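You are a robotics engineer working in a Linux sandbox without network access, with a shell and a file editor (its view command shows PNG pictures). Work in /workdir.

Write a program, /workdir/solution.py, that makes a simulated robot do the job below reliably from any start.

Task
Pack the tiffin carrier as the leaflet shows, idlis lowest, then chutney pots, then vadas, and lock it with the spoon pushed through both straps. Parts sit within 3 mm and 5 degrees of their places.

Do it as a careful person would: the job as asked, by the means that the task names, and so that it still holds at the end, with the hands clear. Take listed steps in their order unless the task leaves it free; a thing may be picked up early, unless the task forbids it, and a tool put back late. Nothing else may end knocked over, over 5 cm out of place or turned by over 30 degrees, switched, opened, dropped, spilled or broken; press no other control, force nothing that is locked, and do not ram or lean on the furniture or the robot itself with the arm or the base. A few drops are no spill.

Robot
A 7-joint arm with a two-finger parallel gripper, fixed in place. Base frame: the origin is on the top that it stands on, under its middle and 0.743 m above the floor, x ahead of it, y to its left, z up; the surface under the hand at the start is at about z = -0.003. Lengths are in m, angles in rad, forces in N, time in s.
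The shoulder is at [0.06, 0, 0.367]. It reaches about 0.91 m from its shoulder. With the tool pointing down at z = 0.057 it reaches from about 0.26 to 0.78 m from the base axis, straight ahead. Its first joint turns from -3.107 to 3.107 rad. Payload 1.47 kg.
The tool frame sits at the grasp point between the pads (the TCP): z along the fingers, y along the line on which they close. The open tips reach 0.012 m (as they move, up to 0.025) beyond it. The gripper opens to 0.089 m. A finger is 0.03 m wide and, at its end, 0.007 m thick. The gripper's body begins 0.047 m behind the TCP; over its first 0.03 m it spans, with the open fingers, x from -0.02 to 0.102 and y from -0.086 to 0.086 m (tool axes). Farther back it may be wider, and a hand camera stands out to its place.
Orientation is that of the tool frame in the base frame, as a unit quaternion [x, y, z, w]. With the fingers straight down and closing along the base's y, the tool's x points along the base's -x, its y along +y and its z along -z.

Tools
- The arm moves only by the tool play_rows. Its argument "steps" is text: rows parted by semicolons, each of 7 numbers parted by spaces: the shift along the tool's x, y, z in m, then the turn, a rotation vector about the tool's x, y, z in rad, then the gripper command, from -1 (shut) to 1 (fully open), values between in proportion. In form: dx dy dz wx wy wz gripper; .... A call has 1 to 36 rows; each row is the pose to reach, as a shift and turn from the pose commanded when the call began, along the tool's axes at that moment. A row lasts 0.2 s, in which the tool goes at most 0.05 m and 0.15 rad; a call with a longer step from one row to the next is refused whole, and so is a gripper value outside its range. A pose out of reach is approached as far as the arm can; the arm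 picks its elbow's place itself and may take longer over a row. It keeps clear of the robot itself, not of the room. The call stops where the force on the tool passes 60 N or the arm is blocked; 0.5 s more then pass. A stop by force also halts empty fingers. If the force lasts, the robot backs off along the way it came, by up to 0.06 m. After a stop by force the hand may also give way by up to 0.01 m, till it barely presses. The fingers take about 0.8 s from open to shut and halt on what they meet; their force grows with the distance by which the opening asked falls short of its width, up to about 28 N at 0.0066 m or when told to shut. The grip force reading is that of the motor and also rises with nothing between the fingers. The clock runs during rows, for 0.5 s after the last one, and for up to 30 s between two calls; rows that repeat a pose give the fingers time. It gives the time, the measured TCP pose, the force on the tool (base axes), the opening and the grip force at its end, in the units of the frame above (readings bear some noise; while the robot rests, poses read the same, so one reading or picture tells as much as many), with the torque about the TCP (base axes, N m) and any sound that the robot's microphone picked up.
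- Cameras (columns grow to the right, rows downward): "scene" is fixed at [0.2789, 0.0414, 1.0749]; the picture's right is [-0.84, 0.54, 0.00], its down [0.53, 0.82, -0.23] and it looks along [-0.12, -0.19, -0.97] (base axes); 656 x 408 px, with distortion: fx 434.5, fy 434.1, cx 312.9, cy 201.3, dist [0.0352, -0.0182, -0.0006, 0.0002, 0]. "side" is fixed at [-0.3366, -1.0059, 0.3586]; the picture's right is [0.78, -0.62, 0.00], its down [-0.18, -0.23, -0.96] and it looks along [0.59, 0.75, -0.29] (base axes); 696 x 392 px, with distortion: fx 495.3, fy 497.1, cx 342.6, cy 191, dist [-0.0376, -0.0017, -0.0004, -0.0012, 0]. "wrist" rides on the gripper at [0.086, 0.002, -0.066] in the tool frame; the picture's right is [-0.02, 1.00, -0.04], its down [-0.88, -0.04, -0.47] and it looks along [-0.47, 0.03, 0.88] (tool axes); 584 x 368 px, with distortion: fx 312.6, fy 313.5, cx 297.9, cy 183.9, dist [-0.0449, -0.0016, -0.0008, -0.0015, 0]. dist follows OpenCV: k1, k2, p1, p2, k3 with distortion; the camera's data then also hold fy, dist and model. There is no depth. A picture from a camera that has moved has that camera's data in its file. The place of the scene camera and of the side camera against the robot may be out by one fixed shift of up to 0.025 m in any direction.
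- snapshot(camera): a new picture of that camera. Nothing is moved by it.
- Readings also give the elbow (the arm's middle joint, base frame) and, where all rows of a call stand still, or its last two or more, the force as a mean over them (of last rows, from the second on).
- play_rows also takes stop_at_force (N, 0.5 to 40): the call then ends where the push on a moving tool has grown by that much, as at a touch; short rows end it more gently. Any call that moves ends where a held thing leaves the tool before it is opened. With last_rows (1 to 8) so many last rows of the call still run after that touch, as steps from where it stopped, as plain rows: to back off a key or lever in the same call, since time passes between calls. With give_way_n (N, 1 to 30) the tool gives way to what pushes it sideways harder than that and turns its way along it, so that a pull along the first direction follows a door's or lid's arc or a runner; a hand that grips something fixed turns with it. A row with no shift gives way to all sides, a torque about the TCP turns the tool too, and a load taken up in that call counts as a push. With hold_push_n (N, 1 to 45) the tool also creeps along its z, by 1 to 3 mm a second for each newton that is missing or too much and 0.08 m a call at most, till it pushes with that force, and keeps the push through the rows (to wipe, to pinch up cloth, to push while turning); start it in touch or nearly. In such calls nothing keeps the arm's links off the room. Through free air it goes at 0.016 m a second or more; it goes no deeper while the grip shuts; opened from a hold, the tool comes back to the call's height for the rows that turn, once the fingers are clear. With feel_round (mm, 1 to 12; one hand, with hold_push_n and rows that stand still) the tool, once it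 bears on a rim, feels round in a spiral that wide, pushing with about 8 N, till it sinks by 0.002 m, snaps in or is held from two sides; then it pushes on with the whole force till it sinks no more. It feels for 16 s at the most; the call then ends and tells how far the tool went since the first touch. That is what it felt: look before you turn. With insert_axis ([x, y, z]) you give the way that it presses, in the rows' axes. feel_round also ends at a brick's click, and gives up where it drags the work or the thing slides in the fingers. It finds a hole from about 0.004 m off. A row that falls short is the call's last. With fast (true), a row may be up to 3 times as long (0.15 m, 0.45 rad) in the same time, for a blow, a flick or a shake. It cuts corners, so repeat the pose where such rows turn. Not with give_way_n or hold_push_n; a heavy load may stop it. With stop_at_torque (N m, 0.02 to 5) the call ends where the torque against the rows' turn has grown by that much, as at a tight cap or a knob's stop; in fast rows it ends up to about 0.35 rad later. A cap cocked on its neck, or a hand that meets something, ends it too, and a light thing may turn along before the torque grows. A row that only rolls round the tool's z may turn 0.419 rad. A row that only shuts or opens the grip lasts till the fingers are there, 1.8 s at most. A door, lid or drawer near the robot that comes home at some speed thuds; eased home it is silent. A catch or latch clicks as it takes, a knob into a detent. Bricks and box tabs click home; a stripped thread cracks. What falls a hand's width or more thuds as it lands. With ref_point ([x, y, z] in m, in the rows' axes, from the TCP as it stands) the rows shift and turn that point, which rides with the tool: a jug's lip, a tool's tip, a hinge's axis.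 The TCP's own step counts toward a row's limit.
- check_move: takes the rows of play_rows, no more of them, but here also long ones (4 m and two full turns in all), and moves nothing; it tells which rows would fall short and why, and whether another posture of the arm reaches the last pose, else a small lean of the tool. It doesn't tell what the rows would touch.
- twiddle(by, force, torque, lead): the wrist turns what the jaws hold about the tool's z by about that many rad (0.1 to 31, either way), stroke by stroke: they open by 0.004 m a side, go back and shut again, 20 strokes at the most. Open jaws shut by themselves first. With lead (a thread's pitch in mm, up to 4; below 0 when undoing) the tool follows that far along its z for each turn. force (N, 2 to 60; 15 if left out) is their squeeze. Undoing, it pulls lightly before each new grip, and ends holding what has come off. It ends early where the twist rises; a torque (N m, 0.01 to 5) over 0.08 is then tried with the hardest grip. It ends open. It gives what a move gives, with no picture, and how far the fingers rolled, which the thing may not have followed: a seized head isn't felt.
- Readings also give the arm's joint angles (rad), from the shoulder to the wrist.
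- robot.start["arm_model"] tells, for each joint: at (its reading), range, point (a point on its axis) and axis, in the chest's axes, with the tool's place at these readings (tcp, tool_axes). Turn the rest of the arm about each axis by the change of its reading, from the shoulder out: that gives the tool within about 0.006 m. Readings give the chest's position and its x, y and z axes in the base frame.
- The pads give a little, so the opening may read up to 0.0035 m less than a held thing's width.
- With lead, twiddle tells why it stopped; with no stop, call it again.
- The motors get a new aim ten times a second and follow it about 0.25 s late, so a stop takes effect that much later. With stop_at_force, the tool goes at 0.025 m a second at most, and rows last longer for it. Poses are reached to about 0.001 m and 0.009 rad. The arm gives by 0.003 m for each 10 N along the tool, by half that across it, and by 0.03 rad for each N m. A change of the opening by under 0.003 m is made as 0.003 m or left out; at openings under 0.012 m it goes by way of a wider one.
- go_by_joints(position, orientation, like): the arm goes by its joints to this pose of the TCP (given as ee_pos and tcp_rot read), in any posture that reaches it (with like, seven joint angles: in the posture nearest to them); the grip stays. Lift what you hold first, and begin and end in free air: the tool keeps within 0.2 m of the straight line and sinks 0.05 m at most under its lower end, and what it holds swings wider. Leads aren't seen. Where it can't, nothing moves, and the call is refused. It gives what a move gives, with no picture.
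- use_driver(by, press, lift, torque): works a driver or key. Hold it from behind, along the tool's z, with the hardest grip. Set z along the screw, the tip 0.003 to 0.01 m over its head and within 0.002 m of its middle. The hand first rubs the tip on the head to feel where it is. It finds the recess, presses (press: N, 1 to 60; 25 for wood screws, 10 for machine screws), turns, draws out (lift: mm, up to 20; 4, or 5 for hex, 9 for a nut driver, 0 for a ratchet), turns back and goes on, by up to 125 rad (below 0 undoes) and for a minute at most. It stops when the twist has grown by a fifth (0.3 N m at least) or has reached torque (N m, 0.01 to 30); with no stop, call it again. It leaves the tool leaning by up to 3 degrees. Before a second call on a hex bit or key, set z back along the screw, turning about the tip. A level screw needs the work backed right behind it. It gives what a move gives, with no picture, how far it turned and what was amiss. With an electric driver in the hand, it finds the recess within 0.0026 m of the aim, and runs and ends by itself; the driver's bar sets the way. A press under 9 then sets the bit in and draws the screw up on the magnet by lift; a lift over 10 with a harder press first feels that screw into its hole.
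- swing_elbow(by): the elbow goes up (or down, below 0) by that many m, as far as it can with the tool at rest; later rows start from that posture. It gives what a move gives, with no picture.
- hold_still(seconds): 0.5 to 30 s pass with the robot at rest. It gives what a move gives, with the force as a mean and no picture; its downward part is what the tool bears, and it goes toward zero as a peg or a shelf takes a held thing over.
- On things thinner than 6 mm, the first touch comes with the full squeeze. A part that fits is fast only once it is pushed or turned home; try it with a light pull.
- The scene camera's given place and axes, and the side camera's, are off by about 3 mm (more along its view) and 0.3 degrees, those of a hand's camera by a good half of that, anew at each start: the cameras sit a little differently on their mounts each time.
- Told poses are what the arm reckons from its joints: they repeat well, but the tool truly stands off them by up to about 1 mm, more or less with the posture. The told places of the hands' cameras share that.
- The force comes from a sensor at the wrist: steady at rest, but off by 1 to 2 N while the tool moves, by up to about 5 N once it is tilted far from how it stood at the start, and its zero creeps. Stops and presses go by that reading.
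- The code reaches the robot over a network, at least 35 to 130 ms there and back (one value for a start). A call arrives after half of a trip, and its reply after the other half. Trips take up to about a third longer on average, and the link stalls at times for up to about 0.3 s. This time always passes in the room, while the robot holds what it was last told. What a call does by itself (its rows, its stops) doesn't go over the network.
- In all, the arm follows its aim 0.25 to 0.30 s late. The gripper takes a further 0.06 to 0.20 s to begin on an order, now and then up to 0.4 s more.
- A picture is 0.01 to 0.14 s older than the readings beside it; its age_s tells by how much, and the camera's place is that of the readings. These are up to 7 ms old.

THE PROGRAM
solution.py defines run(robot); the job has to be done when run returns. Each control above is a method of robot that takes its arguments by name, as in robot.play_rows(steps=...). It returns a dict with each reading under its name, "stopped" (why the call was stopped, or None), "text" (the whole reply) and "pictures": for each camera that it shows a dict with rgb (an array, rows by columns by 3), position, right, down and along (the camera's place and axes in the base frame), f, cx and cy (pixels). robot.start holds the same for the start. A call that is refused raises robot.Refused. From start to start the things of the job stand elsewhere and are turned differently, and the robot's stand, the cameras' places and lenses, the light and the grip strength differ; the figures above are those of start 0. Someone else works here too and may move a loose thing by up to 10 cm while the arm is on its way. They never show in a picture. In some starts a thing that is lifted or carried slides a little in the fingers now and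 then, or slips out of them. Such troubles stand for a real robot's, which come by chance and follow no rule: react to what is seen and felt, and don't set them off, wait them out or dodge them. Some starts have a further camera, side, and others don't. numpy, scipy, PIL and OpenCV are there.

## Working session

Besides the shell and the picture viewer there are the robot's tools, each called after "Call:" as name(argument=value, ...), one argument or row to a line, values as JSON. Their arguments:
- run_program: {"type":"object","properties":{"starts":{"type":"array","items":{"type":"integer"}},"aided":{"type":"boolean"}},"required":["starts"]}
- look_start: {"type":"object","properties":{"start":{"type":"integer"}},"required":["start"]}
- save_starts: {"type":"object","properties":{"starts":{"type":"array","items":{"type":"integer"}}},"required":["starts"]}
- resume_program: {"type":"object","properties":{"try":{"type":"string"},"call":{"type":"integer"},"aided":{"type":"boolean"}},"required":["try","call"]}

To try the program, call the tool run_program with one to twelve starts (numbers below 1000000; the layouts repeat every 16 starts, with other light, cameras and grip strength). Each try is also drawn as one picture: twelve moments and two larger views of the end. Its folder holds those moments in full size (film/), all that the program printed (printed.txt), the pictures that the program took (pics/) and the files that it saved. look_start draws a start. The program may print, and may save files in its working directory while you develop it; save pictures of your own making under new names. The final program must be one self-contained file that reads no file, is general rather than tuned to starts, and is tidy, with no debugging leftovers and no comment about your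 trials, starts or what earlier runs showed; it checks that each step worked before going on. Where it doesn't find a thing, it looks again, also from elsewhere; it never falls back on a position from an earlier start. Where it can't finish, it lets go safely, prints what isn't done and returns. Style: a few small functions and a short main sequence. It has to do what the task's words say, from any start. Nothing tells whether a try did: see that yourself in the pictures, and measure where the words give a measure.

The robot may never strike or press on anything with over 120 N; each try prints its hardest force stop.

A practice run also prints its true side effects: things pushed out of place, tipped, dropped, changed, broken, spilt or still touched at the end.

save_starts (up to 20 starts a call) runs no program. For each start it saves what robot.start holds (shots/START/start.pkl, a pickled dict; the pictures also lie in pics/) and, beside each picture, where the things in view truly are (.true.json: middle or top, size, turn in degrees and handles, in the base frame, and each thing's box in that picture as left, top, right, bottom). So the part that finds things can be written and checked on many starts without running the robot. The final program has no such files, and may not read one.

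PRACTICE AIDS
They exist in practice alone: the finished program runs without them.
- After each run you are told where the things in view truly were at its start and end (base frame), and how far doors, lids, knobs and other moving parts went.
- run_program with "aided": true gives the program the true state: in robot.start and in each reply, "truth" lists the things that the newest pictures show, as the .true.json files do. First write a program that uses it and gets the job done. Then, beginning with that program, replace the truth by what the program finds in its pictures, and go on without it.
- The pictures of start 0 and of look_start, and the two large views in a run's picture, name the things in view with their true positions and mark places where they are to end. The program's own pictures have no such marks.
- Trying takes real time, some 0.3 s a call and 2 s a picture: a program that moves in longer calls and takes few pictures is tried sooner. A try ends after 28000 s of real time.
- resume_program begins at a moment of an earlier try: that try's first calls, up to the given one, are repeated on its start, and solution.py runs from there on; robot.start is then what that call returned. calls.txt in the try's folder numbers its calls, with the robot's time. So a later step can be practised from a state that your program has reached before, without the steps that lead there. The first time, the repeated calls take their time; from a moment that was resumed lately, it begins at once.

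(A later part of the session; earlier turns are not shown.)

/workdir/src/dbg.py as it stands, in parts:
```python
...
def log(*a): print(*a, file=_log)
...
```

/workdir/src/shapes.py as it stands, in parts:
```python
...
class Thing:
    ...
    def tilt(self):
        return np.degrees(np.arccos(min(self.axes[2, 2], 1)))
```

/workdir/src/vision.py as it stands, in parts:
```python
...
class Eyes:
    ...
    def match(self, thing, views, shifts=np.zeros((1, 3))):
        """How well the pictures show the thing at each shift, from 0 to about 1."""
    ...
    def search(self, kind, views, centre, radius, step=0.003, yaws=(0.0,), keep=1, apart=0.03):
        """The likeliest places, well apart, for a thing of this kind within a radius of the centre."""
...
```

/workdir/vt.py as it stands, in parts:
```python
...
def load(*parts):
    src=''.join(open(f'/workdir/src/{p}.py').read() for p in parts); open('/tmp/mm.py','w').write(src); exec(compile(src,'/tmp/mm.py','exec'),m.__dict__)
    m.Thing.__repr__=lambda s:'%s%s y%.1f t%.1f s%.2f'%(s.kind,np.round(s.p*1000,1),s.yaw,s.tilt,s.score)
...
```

Call:
run_program(
  starts=[6,8,10,11,12,14,15,37],
  aided=true,
)

```text
start 6: the program ran to its end; ended at 1010 s after 750 calls; force stops 0; side effects: none; picture: runs/027_start6/film.png
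truly, at the start (base frame, m): tiffin frame middle [0.3, -0.345, 0.079], turned -178.0 degrees; tiffin tin middle [0.336, -0.131, 0.02], turned 166.0 degrees; tiffin tin middle [0.195, -0.128, 0.02], turned -32.0 degrees; tiffin tin middle [0.339, 0.004, 0.02], turned -179.0 degrees; tiffin lid middle [0.208, 0.013, 0.011], turned 134.0 degrees; idli middle [0.331, -0.537, 0.008], turned 56.0 degrees; idli middle [0.339, -0.59, 0.008], turned 79.0 degrees; idli middle [0.197, -0.616, 0.008], turned 86.0 degrees; idli middle [0.213, -0.537, 0.008], turned 161.0 degrees; chutney pot middle [0.282, -0.617, 0.012], turned 33.0 degrees; chutney pot middle [0.338, -0.663, 0.012], turned -26.0 degrees; chutney pot middle [0.359, -0.717, 0.012], turned -155.0 degrees; vada middle [0.369, -0.456, 0.004], turned -111.0 degrees; vada middle [0.2, -0.725, 0.008], turned 109.0 degrees; vada middle [0.275, -0.682, 0.008], turned 161.0 degrees; tiffin handle middle [-0.008, -0.66, 0.018], turned -82.0 degrees
truly, at the end (base frame, m): tiffin frame middle [0.307, -0.353, 0.079], turned -168.0 degrees; tiffin tin middle [0.306, -0.35, 0.059], turned 146.0 degrees; tiffin tin middle [0.195, -0.128, 0.02], turned -32.0 degrees; tiffin tin middle [0.307, -0.351, 0.02], turned 155.0 degrees; tiffin lid middle [0.208, 0.013, 0.011], turned 134.0 degrees; idli middle [0.299, -0.341, 0.017], turned -142.0 degrees; idli middle [0.271, -0.361, 0.013], turned -161.0 degrees; idli middle [0.338, -0.369, 0.013], turned 171.0 degrees; idli middle [0.3, -0.387, 0.015], turned 118.0 degrees; chutney pot middle [0.278, -0.362, 0.057], turned -61.0 degrees; chutney pot middle [0.33, -0.361, 0.057], turned 21.0 degrees; chutney pot middle [0.359, -0.717, 0.012], turned -155.0 degrees; vada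 middle [0.369, -0.456, 0.004], turned -111.0 degrees; vada middle [0.2, -0.725, 0.008], turned 109.0 degrees; vada middle [0.275, -0.682, 0.008], turned 161.0 degrees; tiffin handle middle [-0.008, -0.66, 0.018], turned -82.0 degrees
Not done: the tin sits 10 mm from its place
Starting over with the pot: out of reach
Starting over with the pot: out of reach
Starting over with the pot: out of reach
Starting over with the pot: out of reach
Starting over with the pot: out of reach
Starting over with the pot: out of reach
Stopped, as the pot does not get into place. Not packed: pot, tin, vada, vada, vada, lid, handle, spoon

start 8: the program ran to its end; ended at 1311 s after 881 calls; force stops 0; side effects: none; picture: runs/027_start8/film.png
truly, at the start (base frame, m): tiffin frame middle [0.3, -0.216, 0.077], turned 77.0 degrees; tiffin tin middle [0.375, 0.052, 0.02], turned -25.0 degrees; tiffin tin middle [0.241, 0.027, 0.02], turned -40.0 degrees; tiffin tin middle [0.347, 0.183, 0.02], turned -30.0 degrees; tiffin lid middle [0.214, 0.179, 0.012], turned -38.0 degrees; idli middle [0.427, -0.193, 0.004], turned -156.0 degrees; idli middle [0.458, -0.431, 0.008], turned 177.0 degrees; idli middle [0.34, -0.521, 0.008], turned -64.0 degrees; idli middle [0.444, -0.556, 0.008], turned 66.0 degrees; chutney pot middle [0.4, -0.452, 0.013], turned 57.0 degrees; chutney pot middle [0.322, -0.377, 0.013], turned 79.0 degrees; chutney pot middle [0.468, -0.493, 0.013], turned -31.0 degrees; vada middle [0.396, -0.262, 0.004], turned -91.0 degrees; vada middle [0.338, -0.451, 0.008], turned -129.0 degrees; vada middle [0.39, -0.545, 0.008], turned -116.0 degrees; tiffin handle middle [0.276, -0.467, 0.022], turned 90.0 degrees
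truly, at the end (base frame, m): tiffin frame middle [0.302, -0.083, 0.083], turned -84.0 degrees; tiffin tin middle [0.301, -0.078, 0.027], turned 104.0 degrees; tiffin tin middle [0.195, 0.069, 0.025], turned -52.0 degrees; tiffin tin middle [0.302, -0.084, 0.064], turned 77.0 degrees; tiffin lid middle [0.214, 0.179, 0.012], turned -38.0 degrees; idli middle [0.301, -0.069, 0.021], turned -70.0 degrees; idli middle [0.268, -0.091, 0.019], turned -63.0 degrees; idli middle [0.333, -0.091, 0.018], turned 15.0 degrees; idli middle [0.301, -0.112, 0.016], turned 129.0 degrees; chutney pot middle [0.276, -0.104, 0.06], turned -75.0 degrees; chutney pot middle [0.317, -0.113, 0.059], turned 122.0 degrees; chutney pot middle [0.311, -0.071, 0.063], turned 68.0 degrees; vada middle [0.396, -0.262, 0.004], turned -91.0 degrees; vada middle [0.338, -0.451, 0.008], turned -129.0 degrees; vada middle [0.39, -0.545, 0.008], turned -116.0 degrees; tiffin handle middle [0.276, -0.467, 0.022], turned 90.0 degrees
Not done: the idli sits 6 mm from its place
Not done: the tin sits 4 mm from its place
Starting over with the tin: it slipped out of the fingers
Starting over with the tin: something is in the way of the tin
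Starting over with the tin: something is in the way of the tin
Starting over with the tin: something is in the way of the tin
Starting over with the tin: the tin is not where it was
Starting over with the tin: the tin is not where it was
Stopped, as the tin does not get into place. Not packed: tin, vada, vada, vada, lid, handle, spoon

start 10: the program ran to its end; ended at 171 s after 75 calls; force stops 0; side effects: none; picture: runs/027_start10/film.png
truly, at the start (base frame, m): tiffin frame middle [0.377, -0.276, 0.078], turned -77.0 degrees; tiffin tin middle [0.196, 0.11, 0.021], turned 72.0 degrees; tiffin tin middle [0.22, -0.026, 0.021], turned -27.0 degrees; tiffin tin middle [0.326, 0.149, 0.021], turned 16.0 degrees; tiffin lid middle [0.364, -0.009, 0.012], turned 149.0 degrees; idli middle [0.502, -0.407, 0.008], turned 64.0 degrees; idli middle [0.38, -0.413, 0.008], turned -162.0 degrees; idli middle [0.492, -0.533, 0.008], turned 5.0 degrees; idli middle [0.344, -0.513, 0.008], turned -172.0 degrees; chutney pot middle [0.432, -0.501, 0.013], turned 65.0 degrees; chutney pot middle [0.439, -0.583, 0.013], turned 56.0 degrees; chutney pot middle [0.352, -0.617, 0.013], turned 37.0 degrees; vada middle [0.445, -0.435, 0.008], turned -94.0 degrees; vada middle [0.506, -0.476, 0.008], turned -31.0 degrees; vada middle [0.498, -0.61, 0.008], turned -149.0 degrees; tiffin handle middle [0.18, -0.546, 0.018], turned -95.0 degrees
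truly, at the end (base frame, m): tiffin frame middle [0.377, -0.276, 0.078], turned -77.0 degrees; tiffin tin middle [0.196, 0.11, 0.021], turned 72.0 degrees; tiffin tin middle [0.22, -0.026, 0.021], turned -27.0 degrees; tiffin tin middle [0.326, 0.149, 0.021], turned 16.0 degrees; tiffin lid middle [0.364, -0.009, 0.012], turned 149.0 degrees; idli middle [0.502, -0.407, 0.008], turned 64.0 degrees; idli middle [0.38, -0.413, 0.008], turned -162.0 degrees; idli middle [0.492, -0.533, 0.008], turned 5.0 degrees; idli middle [0.344, -0.513, 0.008], turned -172.0 degrees; chutney pot middle [0.432, -0.501, 0.013], turned 65.0 degrees; chutney pot middle [0.439, -0.583, 0.013], turned 56.0 degrees; chutney pot middle [0.352, -0.617, 0.013], turned 37.0 degrees; vada middle [0.445, -0.435, 0.008], turned -94.0 degrees; vada middle [0.506, -0.476, 0.008], turned -31.0 degrees; vada middle [0.498, -0.61, 0.008], turned -149.0 degrees; tiffin handle middle [0.18, -0.546, 0.018], turned -95.0 degrees
Stopped, as not found: spoon. Not packed: tin, idli, idli, idli, idli, tin, pot, pot, pot, tin, vada, vada, vada, lid, handle, spoon
et_go
    if narrow and self.last_thing: self.bench.look(); log('FELL', true_of(self.last_thing))  #DBG
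                  ^^^^^^^^^^^^^^^
AttributeError: 'Packer' object has no attribute 'last_thing'

start 11: the program ran to its end; ended at 2737 s after 1981 calls; force stops 0; side effects: none; picture: runs/027_start11/film.png
truly, at the start (base frame, m): tiffin frame middle [0.295, 0.092, 0.085], turned 140.0 degrees; tiffin tin middle [0.359, 0.344, 0.024], turned -1.0 degrees; tiffin tin middle [0.21, 0.348, 0.024], turned 171.0 degrees; tiffin tin middle [0.362, 0.497, 0.024], turned 74.0 degrees; tiffin lid middle [0.207, 0.499, 0.015], turned -85.0 degrees; idli middle [0.258, -0.305, 0.011], turned -105.0 degrees; idli middle [0.383, -0.184, 0.011], turned 110.0 degrees; idli middle [0.266, -0.134, 0.011], turned -64.0 degrees; idli middle [0.407, -0.243, 0.011], turned -98.0 degrees; chutney pot middle [0.406, -0.117, 0.016], turned 121.0 degrees; chutney pot middle [0.258, -0.21, 0.016], turned 79.0 degrees; chutney pot middle [0.386, -0.318, 0.016], turned 112.0 degrees; vada middle [0.321, -0.15, 0.011], turned -13.0 degrees; vada middle [0.329, -0.212, 0.011], turned 119.0 degrees; vada middle [0.324, -0.273, 0.011], turned 158.0 degrees; tiffin handle middle [0.206, -0.208, 0.026], turned 88.0 degrees
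truly, at the end (base frame, m): tiffin frame middle [0.299, 0.091, 0.085], turned 111.0 degrees; tiffin tin middle [0.299, 0.093, 0.024], turned -111.0 degrees; tiffin tin middle [0.3, 0.093, 0.064], turned 43.0 degrees; tiffin tin middle [0.299, 0.092, 0.105], turned 0.0 degrees; tiffin lid middle [0.3, 0.092, 0.136], turned -135.0 degrees; idli middle [0.285, 0.062, 0.017], turned -150.0 degrees; idli middle [0.316, 0.125, 0.017], turned -164.0 degrees; idli middle [0.269, 0.106, 0.017], turned -58.0 degrees; idli middle [0.329, 0.079, 0.017], turned -116.0 degrees; chutney pot middle [0.295, 0.062, 0.062], turned 46.0 degrees; chutney pot middle [0.329, 0.105, 0.062], turned 140.0 degrees; chutney pot middle [0.275, 0.111, 0.062], turned 123.0 degrees; vada middle [0.322, 0.113, 0.098], turned 58.0 degrees; vada middle [0.303, 0.063, 0.098], turned 89.0 degrees; vada middle [0.27, 0.104, 0.098], turned 165.0 degrees; tiffin handle middle [0.203, -0.208, 0.026], turned 88.0 degrees
Not done: the idli sits 4 mm from its place
Starting over with the handle: the handle does not seat
Starting over with the handle: the handle does not seat
Starting over with the handle: the handle does not seat
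Starting over with the handle: the handle does not seat
Starting over with the handle: the handle does not seat
Starting over with the handle: the handle does not seat
Stopped, as the handle does not get into place. Not packed: handle, spoon

start 12: the program ran to its end; ended at 1544 s after 1076 calls; force stops 0; side effects: none; picture: runs/027_start12/film.png
truly, at the start (base frame, m): tiffin frame middle [0.35, 0.298, 0.083], turned 174.0 degrees; tiffin tin middle [0.252, 0.089, 0.025], turned 19.0 degrees; tiffin tin middle [0.221, -0.055, 0.025], turned 61.0 degrees; tiffin tin middle [0.412, -0.07, 0.025], turned 161.0 degrees; tiffin lid middle [0.409, 0.082, 0.016], turned -153.0 degrees; idli middle [0.298, 0.674, 0.012], turned 147.0 degrees; idli middle [0.354, 0.659, 0.012], turned 155.0 degrees; idli middle [0.438, 0.537, 0.012], turned -176.0 degrees; idli middle [0.447, 0.477, 0.012], turned 25.0 degrees; chutney pot middle [0.446, 0.656, 0.017], turned -89.0 degrees; chutney pot middle [0.453, 0.6, 0.017], turned 164.0 degrees; chutney pot middle [0.295, 0.475, 0.017], turned 17.0 degrees; vada middle [0.379, 0.592, 0.012], turned 167.0 degrees; vada middle [0.307, 0.574, 0.012], turned -14.0 degrees; vada middle [0.356, 0.503, 0.012], turned -143.0 degrees; tiffin handle middle [0.257, 0.574, 0.026], turned 91.0 degrees
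truly, at the end (base frame, m): tiffin frame middle [0.352, 0.298, 0.083], turned 174.0 degrees; tiffin tin middle [0.352, 0.299, 0.063], turned -66.0 degrees; tiffin tin middle [0.352, 0.3, 0.102], turned 45.0 degrees; tiffin tin middle [0.352, 0.298, 0.024], turned -156.0 degrees; tiffin lid middle [0.352, 0.3, 0.132], turned -119.0 degrees; idli middle [0.372, 0.273, 0.018], turned 37.0 degrees; idli middle [0.326, 0.277, 0.018], turned 3.0 degrees; idli middle [0.378, 0.319, 0.018], turned 142.0 degrees; idli middle [0.332, 0.322, 0.018], turned -138.0 degrees; chutney pot middle [0.356, 0.329, 0.061], turned 114.0 degrees; chutney pot middle [0.378, 0.28, 0.061], turned 83.0 degrees; chutney pot middle [0.325, 0.286, 0.061], turned 148.0 degrees; vada middle [0.377, 0.282, 0.095], turned 81.0 degrees; vada middle [0.354, 0.331, 0.095], turned 11.0 degrees; vada middle [0.324, 0.286, 0.095], turned -9.0 degrees; tiffin handle middle [0.352, 0.298, 0.169], turned -5.0 degrees
Starting over with the vada: the vada is not where it was
Starting over with the spoon: the spoon is not where it was put
Stopped, as the spoon is not to be found. Not packed: spoon

start 14: the program ran to its end; ended at 551 s after 384 calls; force stops 0; side effects: none; picture: runs/027_start14/film.png
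truly, at the start (base frame, m): tiffin frame middle [0.414, 0.197, 0.076], turned -111.0 degrees; tiffin tin middle [0.608, 0.541, 0.019], turned -80.0 degrees; tiffin tin middle [0.655, 0.32, 0.019], turned -59.0 degrees; tiffin tin middle [0.735, 0.442, 0.019], turned 1.0 degrees; tiffin lid middle [0.512, 0.41, 0.01], turned -69.0 degrees; idli middle [0.554, 0.094, 0.002], turned -164.0 degrees; idli middle [0.433, -0.082, 0.006], turned -21.0 degrees; idli middle [0.331, -0.165, 0.006], turned -34.0 degrees; idli middle [0.328, 0.009, 0.006], turned -106.0 degrees; chutney pot middle [0.355, -0.219, 0.011], turned 151.0 degrees; chutney pot middle [0.25, -0.153, 0.011], turned -169.0 degrees; chutney pot middle [0.359, -0.109, 0.011], turned -119.0 degrees; vada middle [0.481, 0.036, 0.002], turned 171.0 degrees; vada middle [0.399, -0.167, 0.006], turned -40.0 degrees; vada middle [0.289, -0.084, 0.006], turned 66.0 degrees; tiffin handle middle [0.244, -0.051, 0.02], turned 65.0 degrees
truly, at the end (base frame, m): tiffin frame middle [0.413, 0.185, 0.076], turned -110.0 degrees; tiffin tin middle [0.608, 0.541, 0.019], turned -80.0 degrees; tiffin tin middle [0.412, 0.185, 0.018], turned -58.0 degrees; tiffin tin middle [0.735, 0.442, 0.019], turned 1.0 degrees; tiffin lid middle [0.512, 0.41, 0.01], turned -69.0 degrees; idli middle [0.406, 0.22, 0.012], turned -67.0 degrees; idli middle [0.433, -0.082, 0.006], turned -21.0 degrees; idli middle [0.378, 0.2, 0.02], turned -31.0 degrees; idli middle [0.328, 0.009, 0.006], turned -106.0 degrees; chutney pot middle [0.355, -0.219, 0.011], turned 151.0 degrees; chutney pot middle [0.25, -0.153, 0.011], turned -169.0 degrees; chutney pot middle [0.359, -0.109, 0.011], turned -119.0 degrees; vada middle [0.481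, 0.036, 0.002], turned 171.0 degrees; vada middle [0.399, -0.167, 0.006], turned -40.0 degrees; vada middle [0.289, -0.084, 0.006], turned 66.0 degrees; tiffin handle middle [0.244, -0.051, 0.02], turned 65.0 degrees
Starting over with the tin: the tin is not where it was
Starting over with the idli: the idli is not where it was put
Stopped, as the idli is not to be found. Not packed: idli, idli, idli, tin, pot, pot, pot, tin, vada, vada, vada, lid, handle, spoon

start 15: the program ran to its end; ended at 2206 s after 1505 calls; force stops 0; side effects: none; picture: runs/027_start15/film.png
truly, at the start (base frame, m): tiffin frame middle [0.337, -0.283, 0.072], turned -82.0 degrees; tiffin tin middle [0.218, 0.048, 0.016], turned 15.0 degrees; tiffin tin middle [0.367, -0.072, 0.016], turned -157.0 degrees; tiffin tin middle [0.372, 0.065, 0.016], turned 14.0 degrees; tiffin lid middle [0.218, -0.088, 0.008], turned 125.0 degrees; idli middle [0.484, -0.278, 0.0], turned 172.0 degrees; idli middle [0.398, -0.529, 0.004], turned 120.0 degrees; idli middle [0.536, -0.543, 0.004], turned -134.0 degrees; idli middle [0.467, -0.614, 0.004], turned -143.0 degrees; chutney pot middle [0.46, -0.539, 0.008], turned -89.0 degrees; chutney pot middle [0.521, -0.616, 0.008], turned -35.0 degrees; chutney pot middle [0.409, -0.624, 0.008], turned 65.0 degrees; vada middle [0.46, -0.43, 0.004], turned -141.0 degrees; vada middle [0.393, -0.466, 0.004], turned -140.0 degrees; vada middle [0.504, -0.485, 0.004], turned 108.0 degrees; tiffin handle middle [0.342, -0.554, 0.017], turned 90.0 degrees
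truly, at the end (base frame, m): tiffin frame middle [0.284, 0.05, 0.076], turned -58.0 degrees; tiffin tin middle [0.199, -0.037, 0.022], turned -32.0 degrees; tiffin tin middle [0.283, 0.048, 0.02], turned -172.0 degrees; tiffin tin middle [0.281, 0.048, 0.057], turned -22.0 degrees; tiffin lid middle [0.22, -0.108, 0.008], turned 126.0 degrees; idli middle [0.263, 0.049, 0.013], turned -174.0 degrees; idli middle [0.278, 0.013, 0.013], turned -1.0 degrees; idli middle [0.313, 0.031, 0.013], turned -145.0 degrees; idli middle [0.31, 0.069, 0.013], turned -67.0 degrees; chutney pot middle [0.248, 0.046, 0.055], turned 23.0 degrees; chutney pot middle [0.289, 0.057, 0.055], turned -136.0 degrees; chutney pot middle [0.277, 0.015, 0.055], turned 23.0 degrees; vada middle [0.46, -0.43, 0.004], turned -141.0 degrees; vada middle [0.393, -0.466, 0.004], turned -140.0 degrees; vada middle [0.504, -0.485, 0.004], turned 108.0 degrees; tiffin handle middle [0.342, -0.554, 0.017], turned 90.0 degrees
Not done: the idli sits 5 mm from its place
Not done: the idli sits 5 mm from its place
Not done: the idli sits 5 mm from its place
Starting over with the pot: out of reach
Starting over with the tin: the tin is not where it was
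Starting over with the tin: something is in the way of the tin
Starting over with the tin: the carrier is not to be seen
Starting over with the tin: the carrier is not to be seen
Starting over with the tin: the carrier is not to be seen
Starting over with the tin: the carrier is not to be seen
Stopped, as the tin does not get into place. Not packed: tin, vada, vada, vada, lid, handle, spoon

start 37: the program ran to its end; ended at 1126 s after 823 calls; force stops 0; side effects: none; picture: runs/027_start37/film.png
truly, at the start (base frame, m): tiffin frame middle [0.247, 0.013, 0.09], turned -174.0 degrees; tiffin tin middle [0.159, 0.361, 0.025], turned 156.0 degrees; tiffin tin middle [0.184, 0.216, 0.025], turned -79.0 degrees; tiffin tin middle [0.316, 0.374, 0.025], turned 59.0 degrees; tiffin lid middle [0.328, 0.223, 0.015], turned 124.0 degrees; idli middle [0.391, 0.019, 0.007], turned 109.0 degrees; idli middle [0.416, -0.323, 0.012], turned -36.0 degrees; idli middle [0.302, -0.17, 0.012], turned -135.0 degrees; idli middle [0.243, -0.176, 0.012], turned -143.0 degrees; chutney pot middle [0.373, -0.161, 0.017], turned 26.0 degrees; chutney pot middle [0.341, -0.228, 0.017], turned 77.0 degrees; chutney pot middle [0.339, -0.313, 0.017], turned 34.0 degrees; vada middle [0.275, -0.326, 0.012], turned -20.0 degrees; vada middle [0.412, -0.251, 0.012], turned 140.0 degrees; vada middle [0.257, -0.244, 0.012], turned -111.0 degrees; tiffin handle middle [0.2, -0.269, 0.027], turned 105.0 degrees
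truly, at the end (base frame, m): tiffin frame middle [0.255, 0.012, 0.09], turned -178.0 degrees; tiffin tin middle [0.255, 0.012, 0.068], turned 129.0 degrees; tiffin tin middle [0.219, 0.26, 0.03], turned -84.0 degrees; tiffin tin middle [0.255, 0.011, 0.026], turned 41.0 degrees; tiffin lid middle [0.329, 0.223, 0.015], turned 124.0 degrees; idli middle [0.281, -0.013, 0.018], turned 117.0 degrees; idli middle [0.231, -0.015, 0.018], turned 81.0 degrees; idli middle [0.28, 0.037, 0.018], turned -68.0 degrees; idli middle [0.228, 0.036, 0.018], turned -131.0 degrees; chutney pot middle [0.282, 0.029, 0.066], turned 68.0 degrees; chutney pot middle [0.225, 0.026, 0.066], turned 90.0 degrees; chutney pot middle [0.257, -0.022, 0.066], turned -14.0 degrees; vada middle [0.275, -0.326, 0.012], turned -20.0 degrees; vada middle [0.412, -0.251, 0.012], turned 140.0 degrees; vada middle [0.257, -0.244, 0.012], turned -111.0 degrees; tiffin handle middle [0.2, -0.269, 0.027], turned 105.0 degrees
Starting over with the pot: out of reach
Starting over with the tin: the tin does not seat
Starting over with the tin: the tin does not seat
Starting over with the tin: the tin is not where it was
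Starting over with the tin: the tin is not where it was
Starting over with the tin: the tin is not where it was
Starting over with the tin: the tin is not where it was
Stopped, as the tin does not get into place. Not packed: tin, vada, vada, vada, lid, handle, spoon
```

```bash
cd /workdir && cat > fm <<'E'
#!/usr/bin/env python3
# fm RUNGLOB [n]: call ranges in which the frame truly moved
import sys,glob,pickle,numpy as np
for d in sorted(glob.glob(f'/workdir/runs/{sys.argv[1]}'),key=lambda s:int(s.split('start')[1])):
    last=None; out=[]
    for f in sorted(glob.glob(d+'/s[0-9]*.pkl')):
        c=pickle.load(open(f,'rb')); q=[q for q in c['truth'] or [] if 'frame' in q['name']]
        if q:
            p=np.array([*q[0]['centre'],q[0]['yaw']/1000])*1000
            if last and abs(p-last[0]).max()>1.5: out.append('%d-%d%s'%(last[1],c['call'],np.round(p-last[0]).astype(int).tolist()))
            last=p,c['call']
    print(d.split('start')[1]+':',' '.join(out[:int((sys.argv+[7])[2])]).replace(', ',' '))
E
chmod +x fm; ./fm '027*'; ./rs 027 | cut -c1-420
```

```text
6: 253-285[3 -1 0 -1] 397-412[2 -7 0 11]
8: 448-480[-2 -7 0 -4] 581-608[-2 0 0 2] 686-701[4 242 21 -162] 701-709[4 -100 -14 3] 728-734[-3 -1 -1 1]
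10: 
11: 752-769[16 2 0 -8] 789-806[4 3 0 -4] 840-873[1 2 0 -2] 932-966[-8 -1 0 -5] 1000-1029[-4 -2 0 -4] 1064-1093[-1 -1 0 -2] 1164-1197[-2 -3 0 -3]
12: 262-292[2 0 0 0]
14: 272-300[-1 -6 0 1] 300-332[0 -6 0 0]
15: 713-728[-11 -16 0 12] 746-761[-5 -8 0 7] 786-811[-5 -6 0 5] 875-902[-2 -2 0 2] 1052-1060[-30 372 13 -1] 1060-1064[-3 6 -9 0]
37: 556-614[-2 0 0 0] 646-703[9 -1 0 -4]
6: t0.9/1.0 i1.5/1.5 i1.1/1.4 i4.9/4.6 > i4.9/4.6 > i5.1/5.3 > i4.8/5.2 > i1.0/1.2 i0.1/0.4 t9.8/3.2 p3.0/11.1 > p0.4/12.9 p0.7/5.6 ! ! ! ! ! !
8: t1.1/1.0 i0.3/1.6 i1.5/0.9 i2.9/2.4 > i1.5/1.4 i3.3/1.7 > i1.6/1.1 > i1.4/2.8 > i1.0/1.5 > i8.2/7.1 > i8.3/7.1 > i6.2/7.0 > i6.4/7.5 > t3.9/1.0 p2.7/1.4 > p1.3/2.7 p0.8/1.1 ~ p0.3/1.4 ! ! ! ! ! !
10: 
11: ~ t1.3/1.0 i0.7/0.9 i3.1/2.9 > i0.3/0.9 i4.7/4.5 > i8.4/9.1 > i0.6/1.1 i4.0/5.3 > i4.1/5.3 > i4.0/5.3 > i3.9/5.3 > i4.1/5.3 > i4.0/5.3 > i4.1/5.3 > i3.9/4.4 > ~ t1.6/1.4 p0.5/1.8 p0.5/2.7 p0.3/2.3 ~ t0.4/2.3 v2.6/1.8 > v4.0/2.7 > v2.1/2.0 > v2.6/2.0 > v1.7/4.9 v1.2/6.8 > v3.7/5.5 > v4.0/6.0 > v2.6/9.4 > v2.5/9.3 > v1.2/9.5 v3.7/9.4 > v3.8/12.2 > v3.3/12.0 > v1.9/13.0 > v1.8/13.0 > v1.9/13.0 > v1.9/13.0 > v1.9/13.
12: t0.6/0.1 i1.2/0.3 i3.1/4.1 > i0.7/1.3 i4.9/4.9 > i1.6/1.3 i3.8/3.7 > i2.4/1.9 > i0.6/1.3 > i0.8/1.3 t1.4/1.0 p0.8/0.7 p0.5/1.7 p0.7/1.4 ~ t0.4/0.4 v1.1/1.1 v0.2/0.9 ! v2.8/1.2 > v2.4/2.1 > v1.1/2.4 ~ l1.9/2.7 h0.7/0.3 !
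14: ! ~ t0.9/1.0 i0.6/0.9 i2.1/1.2 > i2.0/1.3 > i10.4/9.4 > i8.6/7.7 > !
15: t0.5/1.2 i1.7/2.1 i4.5/3.5 > i4.6/2.5 > i4.5/3.5 > i4.6/2.5 > i4.7/3.5 > i4.6/3.5 > i4.8/3.5 > i4.6/3.5 > i0.7/0.7 > i1.2/0.7 > i0.8/0.8 > i1.0/1.0 > i0.9/0.4 > i1.0/0.8 > i1.0/1.2 > i1.0/0.8 > i2.5/3.0 > i2.5/3.0 > i2.4/2.1 > i3.3/3.0 > i3.3/2.6 > i3.5/2.4 > i3.1/3.4 > i2.8/2.6 > t1.5/1.0 ~ p2.8/3.4 > p8.8/5.0 > p5.5/5.6 > p5.1/4.7 > p4.8/5.2 > p0.7/9.0 p1.6/4.6 > p2.2/3.9 > p1.2/5.3 > p1.1/5.3 ! ~ p2.5/2.1 > p0
37: t1.2/1.4 i0.7/0.9 i1.1/1.9 i0.6/1.1 i0.4/0.8 t1.1/1.4 p1.6/2.4 ~ p2.2/3.2 > ! p0.3/1.0 p0.5/1.2 ~ ! ! ! ! ! !
```

```bash
cd /workdir && cat > lg <<'E'
#!/bin/bash
# lg run from to: the log between call numbers, compact (Q=1 keeps joints, M=1 moments, H=1 holds)
f=$(ls -d /workdir/runs/$1*|head -1)/log.txt
awk -v a=$2 -v b=$3 '{if(match($0,/^   #[0-9]+/)) k=substr($0,5)+0; if(k>=a&&k<=b)print}' $f | grep -v -E "check_move every|squeeze|${H:+XXX} hold t" | sed -E "s/; the commanded pose is now the measured one//; s/${M:+XXX} M \[[^]]*\]//; s/${Q:+XXX} q \[[^]]*\]//; s/ t[0-9]+ / /; s/ r-?0\.[0-4]//; s/ tilt0//; s/ t0\.0//; s/stopped in row ([0-9]+).*as much as was asked.*/TOUCH\1/; s/stop_at=/@/; s/ +/ /g; s/\[ /[/g; s/ \]/]/g" | cut -c1-${W:-170}
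E
./lg 027_start11 750 770; echo; ./lg 027_start8 684 701
```

```text
 #750 play 3 [274.5 147.3 189.1] y112.2 l18.1 F [0.0, -0.5, -0.3] g88.8/0.1 
 #751 hold [274.5 147.4 189.4] y112.2 l18.1 F [0.07, -0.43, -0.32] g88.8/0.1 
 #752 snap s081
track frame[296.7 92.9 -2.7] y141.8 s0.40 by [0.5 -0. 0.1] ERR [1.7 0.9 0.3] dyaw1.8 was0.29 +11
track frame[296.9 92.8 -2.7] y141.8 s0.21 by [0.1 -0.1 -0.] ERR [1.9 0.8 0.3] dyaw1.8 was0.21 +0
track tin[296.5 93.2 82.1] y-48.5 s0.45 by [-0. 0.1 0.1] ERR [-0.5 0.2 0.1] was0.43 +0
track vada[267.9 98.9 87.9] y41.6 s0.59 by [2.7 1.7 0.] ERR [1.9 1.9 -0.1] was0.52 +0
RESULT vada seen [2.1 1.5 0.] 2.6 TRUE [1.7 -0.4 0.5] 1.8
NUDGE vada [-2.1 -1.5 -0.]
 pose c0.5 120.0 [-0.004 0. 0.0186 0. 0.0383]
 #753 play 1 [273.8 147.9 190.6] y112.1 l18.0 F [-2.15, -0.27, 3.3] g38.3/1.2 
 #754 play 3 [273.9 147.4 249.2] y112.1 l18.1 F [0.0, -0.5, -0.4] g37.6/0.1 
 #755 play 4 [290.8 158.7 330.] y112.1 l18.1 F [0.2, -0.4, -0.3] g37.6/0.0 
 #756 go_b [314.1 117.5 329.9] y161.9 l-0.2 F [0.2, -0.6, -0.2] g37.6/0.0 
 #758 play 4 [272.3 97.9 250.2] y161.9 l-0.1 F [0.1, -0.4, -0.4] g37.6/0.1 
 #759 play 23 @2 [272. 97.3 152.] y161.9 l-0.1 F [-0.2, -0.4, 1.0] g38.0/0.3 TOUCH22
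 #760 play 4 [271.7 96.6 182.] y161.9 l-0.1 F [0.2, -0.4, -0.2] g37.6/0.1 
 #761 play 3 [271.5 97.4 250.2] y161.9 l0.0 F [-0.4, -0.9, -0.2] g37.6/0.1 
 #762 play 1 [271.5 97.3 250.2] y161.9 l0.0 F [-0.09, -0.54, -0.18] g88.8/0.0 
 pose c0.1 330.0 [0.055 0. 0.1806 18. 0.089]
 #763 play 4 [314.2 117.6 330.] y161.9 l0.0 F [0.1, -0.5, -0.4] g88.8/0.0 
 #764 go_b [291.1 158.3 329.9] y111.7 l17.8 F [0.2, -0.6, -0.4] g88.8/0.1 
 #766 play 4 [275.5 146.7 250.2] y111.8 l17.8 F [0.2, -0.5, -0.3] g88.8/0.1 
 #767 play 3 [274.5 147.3 188.5] y111.8 l17.8 F [0.2, -0.6, -0.4] g88.8/0.1 
 #768 hold [274.6 147.5 188.8] y111.8 l17.6 F [0.02, -0.64, -0.5] g88.8/0.0 
 #769 snap s082
LOST frame[297.1 91.5 -2.7] y141.5 s0.11 by [0.2 -1.3 0.] ERR [-13.9 -2.5 0.3] dyaw9.5 was0.07 +11
 #770 play 3 [274.2 147.9 250.8] y111.8 l17.6 F [0.0, -0.5, -0.5] g88.8/0.2 

 #684 play 8 [310.7 -164.3 142.5] y76.6 l18.2 F [-1.0, -1.4, 0.4] g88.8/0.0 
 #685 hold [310.6 -164.4 143.] y76.4 l18.2 F [-1.09, -1.46, 0.35] g88.8/0.1 
 #686 snap s069
track frame[294.6 -221.7 -5.3] y76.2 s0.33 by [-0.8 0.6 0.] ERR [-3.4 1.3 -0.3] dyaw2.2 was0.15 +9
LOST frame[294.5 -222.7 -5.3] y76.2 s0.04 by [-0.1 -1. 0.] ERR [-3.5 0.3 -0.3] dyaw2.2 was0.01 +0
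track tin[299.2 -223.1 36.3] y-92.5 s0.49 by [-0.1 -0.1 0.] ERR [0.2 -0.1 0.3] was0.47 +0
track pot[288.5 -193.3 41.6] y156.9 s0.69 by [1. 0.4 -0.] ERR [-0.5 -0.3 -0.4] was0.47 +0
AGAIN pot seen [-0.3 1.1 -0.] 1.2 TRUE [-2. 1.8 0.1] 2.7
track pot[275.6 -243.1 41.6] y-72.8 s0.66 by [-0.7 0.9 -0.] ERR [-0.4 -0.1 -0.4] was0.42 +0
AGAIN pot seen [-1.1 0.3 -0.] 1.2 TRUE [-1.1 0.2 0.1] 1.1
track pot[324.9 -229.4 41.6] y39.3 s0.75 by [-1.2 1. -0.] ERR [-0.1 0.6 -0.4] was0.43 +0
RESULT pot seen [-0.3 -0.1 -0.] 0.3 TRUE [-0.9 1. 0.1] 1.4
STATE 686
PLAN tin[241. 26.8 -1.6] y0.0 s0.45 c0.5 [-0. 0.0564 0.0182 0. 0.0028] [270. 0.014 50. 0.]
 #687 play 1 [310. -164.4 143.1] y76.6 l18.0 F [-0.74, -1.4, 0.44] g20.5/20.2 
 #688 play 8 [310.2 -164.5 329.4] y76.5 l17.8 F [-1.3, -1.2, -5.0] g20.5/20.2 
 #689 go_b [338.2 31. 330.2] y-90.1 l0.1 F [-0.9, -1.5, -4.8] g20.5/20.1 
 #691 play 4 [297.6 27.8 249.7] y-90.2 l-0.1 F [-1.1, -1.5, -4.9] g20.5/20.5 
 #692 play 5 [305.3 27. 151.2] y-89.8 l-0.7 r1.4 F [-1.5, -1.1, 2.4] g16.8/0.1 stopped in row 5: the held thing left the tool
 #693 hold [304.5 27.1 151.1] y-90.0 l-0.6 r1.3 F [-1.37, -1.12, 2.87] g16.8/0.0 
 #694 hold [304.4 27.1 151.1] y-90.0 l-0.6 r1.3 F [-1.3, -1.14, 2.86] g16.8/0.0 
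 #695 hold [304.4 27.1 151.1] y-90.0 l-0.6 r1.3 F [-1.28, -1.08, 2.85] g16.8/0.0 
 #696 hold [304.4 27.1 151.1] y-90.0 l-0.6 r1.3 F [-1.3, -1.12, 2.87] g16.8/0.1 
 #697 hold [304.3 27.1 151.1] y-90.0 l-0.6 r1.3 F [-1.3, -1.08, 2.87] g16.8/0.0 
TROUBLE it slipped out of the fingers
 #698 play 1 [304.7 27.3 151.] y-90.0 l-0.6 r1.3 F [-1.39, -0.92, 3.34] g20.7/0.1 
 #699 hold [304.7 27.3 151.] y-90.0 l-0.6 r1.3 F [-1.43, -0.88, 3.47] g20.7/0.1 
 #700 hold [304.7 27.3 151.] y-90.0 l-0.6 r1.3 F [-1.4, -0.88, 3.44] g20.7/0.1 
 #701 snap s070
FELL ERR [46. -42.2 2.4] tilt5
```

```bash
cd /workdir && cat > nd <<'E'
#!/usr/bin/env python3
# nd RUNGLOB n: nudges
import sys,glob,re
for d in sorted(glob.glob(f'/workdir/runs/{sys.argv[1]}'),key=lambda s:int(s.split('start')[1])):
    T=open(d+'/log.txt').read().split('\nNUDGE ')
    for prev,seg in list(zip(T,T[1:]))[:int(sys.argv[2])]:
        head=seg.split(' snap ')[0]; x=re.search(r'pose (c\S+) \S+ \[(.*?)\]',head); g=list(map(float,x[2].split())); fy=re.findall(r'track frame\[.*?\] y(\S+)',prev)[-1]
        y=re.search(r'stop_at=2 .* y(\S+) .*',head); F=re.findall(r'hold.*?(\S+) ?\] y.* F \[.*, (\S+)\] M',head)[:-1]
        print(d.split('start')[1],re.search(r'#\d+',seg)[0],re.sub(' +',' ',seg.split('\n')[0]),x[1],'a%.0f'%(g[0]*1000),'y%.0f'%((float(y[1])-float(fy))%360) if y else '','STOP' if y and 'stopped' in y[0] else '',*['%.1f:%.1f'%(float(z)-float(F[0][0])+5,float(f)-float(F[0][1])) for z,f in F[1:][-2:]])
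E
chmod +x nd; ./nd 027_start6 4;  ./nd 027_start15 3; ./nd 027_start11 5; ./nd 027_start14 4; ./nd 027_start8 7; ./nd 027_start12 9; ./lg 027_start6 560 750 | grep -B4 -m1 TROUBLE; ./lg 027_start37 400 550 | grep -B3 -m1 TROUBLE
```

```text
6 #224 idli [ 3. -3.9 0. ] c8.2 a4 y35 STOP
6 #239 idli [ 3. -3.9 0. ] c8.5 a4 y35 STOP
6 #254 idli [ 3.3 -3.9 0. ] c7.3 a4 y35  -1.1:0.8 -1.7:2.5
6 #286 idli [ 3.1 -3.7 0. ] c8.2 a4 y26  -0.9:0.6 -1.3:1.0
15 #191 idli [-0.5 4.5 0. ] c25.8 a4 y340 STOP
15 #206 idli [-0.3 4.6 0. ] c28.3 a4 y340 STOP
15 #221 idli [-0.3 4.4 -0. ] c26.0 a4 y340 STOP
11 #185 idli [-2.5 -1.9 -0. ] c1.4 a4 y335  -1.4:-0.1 -2.1:1.0
11 #269 idli [-1.8 -4.4 -0. ] c3.3 a4 y30  0.3:-0.2 -0.3:1.4
11 #299 idli [ 0.4 -8.4 -0. ] c4.0 a4 y30  -1.2:0.7 -1.6:2.0
11 #381 idli [-1.5 -3.7 0. ] c10.9 a4 y150 STOP
11 #396 idli [-1.8 -3.7 0. ] c11.5 a4 y149 STOP
14 #211 idli [ 0.3 -2.1 -0. ] c5.7 a4 y340  0.0:0.6 -1.0:2.5
14 #241 idli [ 1.1 -1.6 0. ] c8.0 a4 y340  -0.9:0.1 -1.2:1.6
14 #273 idli [ 3.8 -9.7 -0. ] c16.4 a-4 y135  0.5:0.1 -0.3:1.1
14 #301 idli [ 2.3 -8.3 0. ] c13.0 a4 y328  -1.1:0.8 -1.6:2.1
8 #224 idli [ 2.9 -0. -0. ] c5.4 a4 y5  0.0:-0.0 -0.5:1.7
8 #303 idli [ 2.1 -2.5 0. ] c12.5 a4 y160  0.0:0.7 -0.6:1.5
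8 #333 idli [ 2.5 -2.5 -0. ] c1.3 a4 y10  -1.3:-0.0 -1.8:1.8
8 #365 idli [ 4.9 -1.8 -0. ] c8.9 a4 y10  -0.7:0.7 -1.1:2.9
8 #399 idli [ 1.7 -1.5 0. ] c3.1 a4 y10  -2.1:0.3 -2.6:1.8
8 #433 idli [-12.3 -10.2 -0. ] c8.6 a4 y100 
8 #449 idli [-12.2 -10.2 0. ] c8.8 a4 y100  -0.9:0.9 -1.2:2.4
12 #184 idli [-2. -2.4 -0. ] c4.8 a4 y340  -1.1:-0.1 -1.9:1.4
12 #263 idli [ 0.8 -4.9 -0. ] c10.1 a4 y30  0.0:0.6 -0.5:1.8
12 #348 idli [-3.5 1.3 -0. ] c0.6 a4 y164  0.1:0.3 -0.3:1.9
12 #378 idli [-2. 1.3 -0. ] c1.9 a4 y169  -0.3:0.1 -0.8:1.9
12 #408 idli [ 2. -1.3 0. ] c4.6 a4 y20  -1.9:1.0 -2.4:1.9
12 #826 vada [-2.2 1.7 0. ] c0.0 a0 y90  2.0:0.1 1.6:2.0
12 #851 vada [-1.8 1.6 0. ] c0.0 a0 y90  1.7:0.1 1.1:1.5
 #583 play 1 [326.5 -644.3 330.5] y95.0 l11.9 F [0.0, 1.0, -0.7] g58.8/0.2 
 #584 play 1 [327.7 -644.2 330.3] y94.9 l11.8 F [0.0, 0.9, -0.6] g58.8/0.1 
 #585 play 1 [326.3 -644.6 329.3] y94.9 l11.8 F [0.0, 0.7, -0.8] g58.8/0.0 
 #586 check_move would fall short: row 9, 10, 11, 12, 13, 14 (row 9: the arm is stretched; short by 0.017 m and 0.0 rad; no clear posture reaches the last pose from here;
TROUBLE out of reach
 #426 play 1 [335.4 50.6 329.1] y-158.2 l0.1 F [0.4, 0.2, 0.4] g26.0/0.0 
 #427 play 1 [334.9 51.5 330.3] y-158.2 l0.1 F [0.5, 0.2, 0.4] g26.0/0.0 
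 #428 check_move would fall short: row 10, 11, 12 (row 10: joint 2, 4 at its end (1 is at the shoulder); short by 0.008 m and 0.0 rad; another posture of the arm reaches 
TROUBLE out of reach
```

```bash
cd /workdir && cat > fe <<'E'
#!/usr/bin/env python3
# fe RUNGLOB kind: displacement on release in hand axes (ahead, left)
import sys,glob,re,numpy as np
R=[]
for d in sorted(glob.glob(f'/workdir/runs/{sys.argv[1]}'),key=lambda s:int(s.split('start')[1])):
    n=0
    for seg in [s for s in open(d+'/log.txt').read().split('\nPLAN ')[1:] if s.startswith(sys.argv[2])]:
        x=re.search(r' c(\S+) \[(.*?)\] \[(.*?)\]',seg); g=list(map(float,x[2].split())); h=list(map(float,x[3].split()))
        y=re.search(r' y(\S+) l.* F (\[.*?\]) M.* g(\S+)/.*\n.*\nLOW (\S+) ERR \[(.*?)\] tilt(\d+)\n.* F (\[.*?\]) M.* g(\S+)/(\S+).*\n(?:.*\n){1,4}FELL ERR \[(.*?)\]',seg)
        if not y: continue
        n+=1; e=np.array(y[5].split(),float)-np.array(y[10].split(),float); a=np.radians(float(y[1])); A=np.array([[np.cos(a),np.sin(a),0],[-np.sin(a),np.cos(a),0]])
        if h[3]: R.append((n,'%s n%d c%.0f a%.0f l%.0f y%.0f d%.0f t%s -> %+.1f %+.1f'%(d.split('start')[1],n,float(x[1]),g[0]*1000,g[3],h[2],h[3]*1000,y[6],*(A@e))))
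R=[r for _,r in sorted(R,key=lambda r:r[0])]
for i in range(0,len(R),3): print(' | '.join(R[i:i+3]))
E
chmod +x fe; ./fe '02[67]*' idli; ./fe '027*' vada
```

```text
6 n2 c6 a6 l6 y330 d13 t0 -> -0.5 +0.9 | 6 n2 c6 a6 l6 y330 d13 t0 -> +0.5 -0.9 | 8 n2 c8 a6 l12 y320 d16 t0 -> +0.0 +0.0
8 n2 c8 a6 l12 y325 d13 t0 -> +0.0 +0.0 | 10 n2 c6 a6 l6 y330 d13 t0 -> +0.7 +1.2 | 11 n2 c6 a6 l6 y330 d10 t0 -> -0.1 -3.2
11 n2 c6 a0 l12 y325 d6 t0 -> -0.3 -1.0 | 12 n2 c5 a6 l6 y330 d10 t0 -> +0.2 +1.4 | 12 n2 c6 a6 l6 y330 d13 t1 -> +0.1 -3.6
14 n2 c8 a-6 l-14 y145 d13 t0 -> -1.4 -0.3 | 14 n2 c8 a-6 l-14 y140 d16 t0 -> -1.8 +1.0 | 15 n2 c5 a6 l6 y330 d10 t0 -> -1.9 -0.7
15 n2 c7 a6 l6 y325 d13 t0 -> -2.2 -2.2 | 37 n2 c8 a0 l-14 y145 d10 t0 -> -0.8 -2.7 | 6 n3 c7 a6 l6 y30 d16 t0 -> +0.4 -5.0
6 n3 c8 a6 l6 y30 d16 t0 -> +0.1 -3.6 | 8 n3 c8 a6 l12 y40 d16 t0 -> +1.3 +0.4 | 8 n3 c8 a6 l6 y30 d16 t0 -> +0.9 +2.9
10 n3 c12 a6 l6 y30 d16 t0 -> +0.5 +6.4 | 11 n3 c7 a6 l0 y25 d13 t0 -> +0.1 -4.1 | 11 n3 c8 a6 l0 y25 d13 t0 -> +0.0 +0.0
12 n3 c7 a6 l6 y30 d16 t0 -> +1.1 +5.0 | 12 n3 c7 a6 l6 y30 d16 t0 -> -0.7 -4.1 | 14 n3 c8 a6 l6 y35 d16 t0 -> +1.0 -4.4
15 n3 c9 a6 l12 y40 d16 t0 -> -0.7 +0.7 | 37 n3 c9 a-6 l-14 y220 d16 t0 -> +0.0 +0.0 | 37 n3 c40 a0 l-14 y145 d10 t0 -> +0.0 +0.0
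6 n4 c8 a-6 l-14 y320 d16 t0 -> +0.0 +0.0 | 6 n4 c8 a-6 l-14 y320 d16 t0 -> -1.4 +0.2 | 8 n4 c9 a6 l6 y150 d16 t0 -> -0.8 -3.5
11 n4 c7 a6 l6 y150 d16 t0 -> -1.6 +1.6 | 11 n4 c7 a6 l6 y155 d16 t0 -> -0.7 -4.1 | 12 n4 c10 a6 l12 y140 d16 t0 -> +1.4 +0.0
12 n4 c10 a6 l12 y145 d16 t0 -> +3.5 -1.0 | 15 n4 c10 a6 l12 y145 d16 t0 -> +0.9 -1.8 | 37 n4 c8 a6 l0 y145 d16 t0 -> +0.0 +0.0
37 n4 c9 a-6 l-14 y220 d16 t0 -> +0.0 +0.0
```

```bash
cd /workdir && cat > nd <<'E'
#!/usr/bin/env python3
# nd RUNGLOB n: nudges; wanted and true moves in hand axes
import sys,glob,re,pickle,numpy as np
for d in sorted(glob.glob(f'/workdir/runs/{sys.argv[1]}'),key=lambda s:int(s.split('start')[1])):
    T=open(d+'/log.txt').read().split('\nNUDGE '); n=0
    for prev,seg in list(zip(T,T[1:])):
        head=seg.split(' snap ')[0]; x=re.search(r'pose (c\S+) \S+ \[(.*?)\]',head); g=list(map(float,x[2].split())); kind=seg.split()[0]
        y=re.search(r'stop_at=2 t\d+ \[(.*?)\] y(\S+) .*',head); F=re.findall(r'hold.*?(\S+) *\] y.* F \[.*, (\S+)\] M',head)[:-1]
        if not y or ' snap ' not in seg or (len(sys.argv)>3 and (kind!=sys.argv[3] or 'stopped' in y[0])): continue
        n+=1
        if n>int(sys.argv[2]): break
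        a=np.radians(float(y[2])); A=np.array([[np.cos(a),np.sin(a),0],[-np.sin(a),np.cos(a),0]]); P=np.array(y[1].split(),float)/1000; by=A@np.array(re.search(r'\[(.*?)\]',seg)[1].split(),float)
        S=[pickle.load(open(d+'/s%s.pkl'%k,'rb'))['truth'] for k in (re.findall(r'snap s(\d+)',prev)[-1],re.search(r'snap s(\d+)',seg)[1])]; mv=''
        if S[0]:
            near=lambda k:[min([q for q in t if k in q['name']],key=lambda q:np.linalg.norm(q['centre']-P)) for t in S]; u,v=near(kind); t0,t1=near('tin')
            mv='got %+.0f %+.0f tin%+.0f'%(*(A@np.subtract(v['centre'],u['centre'])*1000),t1['yaw']-t0['yaw'])
        print(d.split('start')[1],re.search(r'#\d+',seg)[0],kind[0],x[1],'a%.0f l%.0f'%(g[0]*1000,g[3]),'STOP' if 'stopped' in y[0] else 'F%.1f'%(float(F[-1][1])-float(F[0][1])),'want %+.1f %+.1f'%tuple(by),mv)
E
./nd '02[67]*' 4 idli | paste - - | column -t -s$'\t' | sed -E 's/ +/ /g'
```

```text
bash: column: command not found
Traceback (most recent call last):
  File "/workdir/./nd", line 17, in <module>
    print(d.split('start')[1],re.search(r'#\d+',seg)[0],kind[0],x[1],'a%.0f l%.0f'%(g[0]*1000,g[3]),'STOP' if 'stopped' in y[0] else 'F%.1f'%(float(F[-1][1])-float(F[0][1])),'want %+.1f %+.1f'%tuple(by),mv)
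                                                                                                                                                    ~^^^^
IndexError: list index out of range
```

```bash
cd /workdir && sed -i "s/F=re.findall(r'hold.\*?(\\\\S+) \*\\\\] y.\* F \\\\\[.\*, (\\\\S+)\\\\\] M',head)\[:-1\]/F=re.findall(r'(hold).* F \\\\[.*, (\\\\S+)\\\\] M',head)[:-1] or [(0,0)]/" nd && ./nd '027*' 5 idli | paste -d'|' - -
```

```text
6 #254 i c7.3 a4 l0 F2.5 want -0.3 +5.1 got -3 +3 tin-1|6 #286 i c8.2 a4 l0 F1.0 want -1.1 +4.7 got -0 +4 tin+0
8 #224 i c5.4 a4 l0 F1.7 want +0.4 -2.9 got +1 -3 tin+1|8 #303 i c12.5 a4 l0 F1.5 want +0.9 +3.1 got +0 +1 tin+0
8 #333 i c1.3 a4 l0 F1.8 want -2.3 -2.6 got -1 +2 tin+0|8 #365 i c8.9 a4 l0 F2.9 want -1.5 -5.0 got -1 -3 tin+0
8 #399 i c3.1 a4 l0 F1.8 want -1.4 -1.8 got +10 -13 tin+0|11 #185 i c1.4 a4 l0 F1.0 want -0.7 +3.1 got -1 +4 tin+0
11 #269 i c3.3 a4 l0 F1.4 want +1.0 +4.6 got +3 -4 tin+0|11 #299 i c4.0 a4 l0 F2.0 want -1.9 +8.2 got -1 +8 tin+0
12 #184 i c4.8 a4 l0 F1.4 want +0.8 +3.0 got +1 +3 tin+0|12 #263 i c10.1 a4 l0 F1.8 want +1.3 +4.8 got -0 +4 tin+0
12 #348 i c0.6 a4 l0 F1.9 want -3.7 -0.0 got -3 -1 tin+0|12 #378 i c1.9 a4 l0 F1.9 want -2.3 +0.7 got -1 +1 tin+0
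12 #408 i c4.6 a4 l0 F1.9 want -1.6 +1.8 got -3 -0 tin+0|14 #211 i c5.7 a4 l0 F2.5 want -1.4 -1.6 got -2 +1 tin+1
14 #241 i c8.0 a4 l0 F1.6 want -0.5 -1.9 got +5 +7 tin+0|14 #273 i c16.4 a-4 l0 F1.1 want +0.4 +10.4 got +3 +7 tin+1
14 #301 i c13.0 a4 l0 F2.1 want -3.4 -7.9 got +6 +14 tin+0|
```

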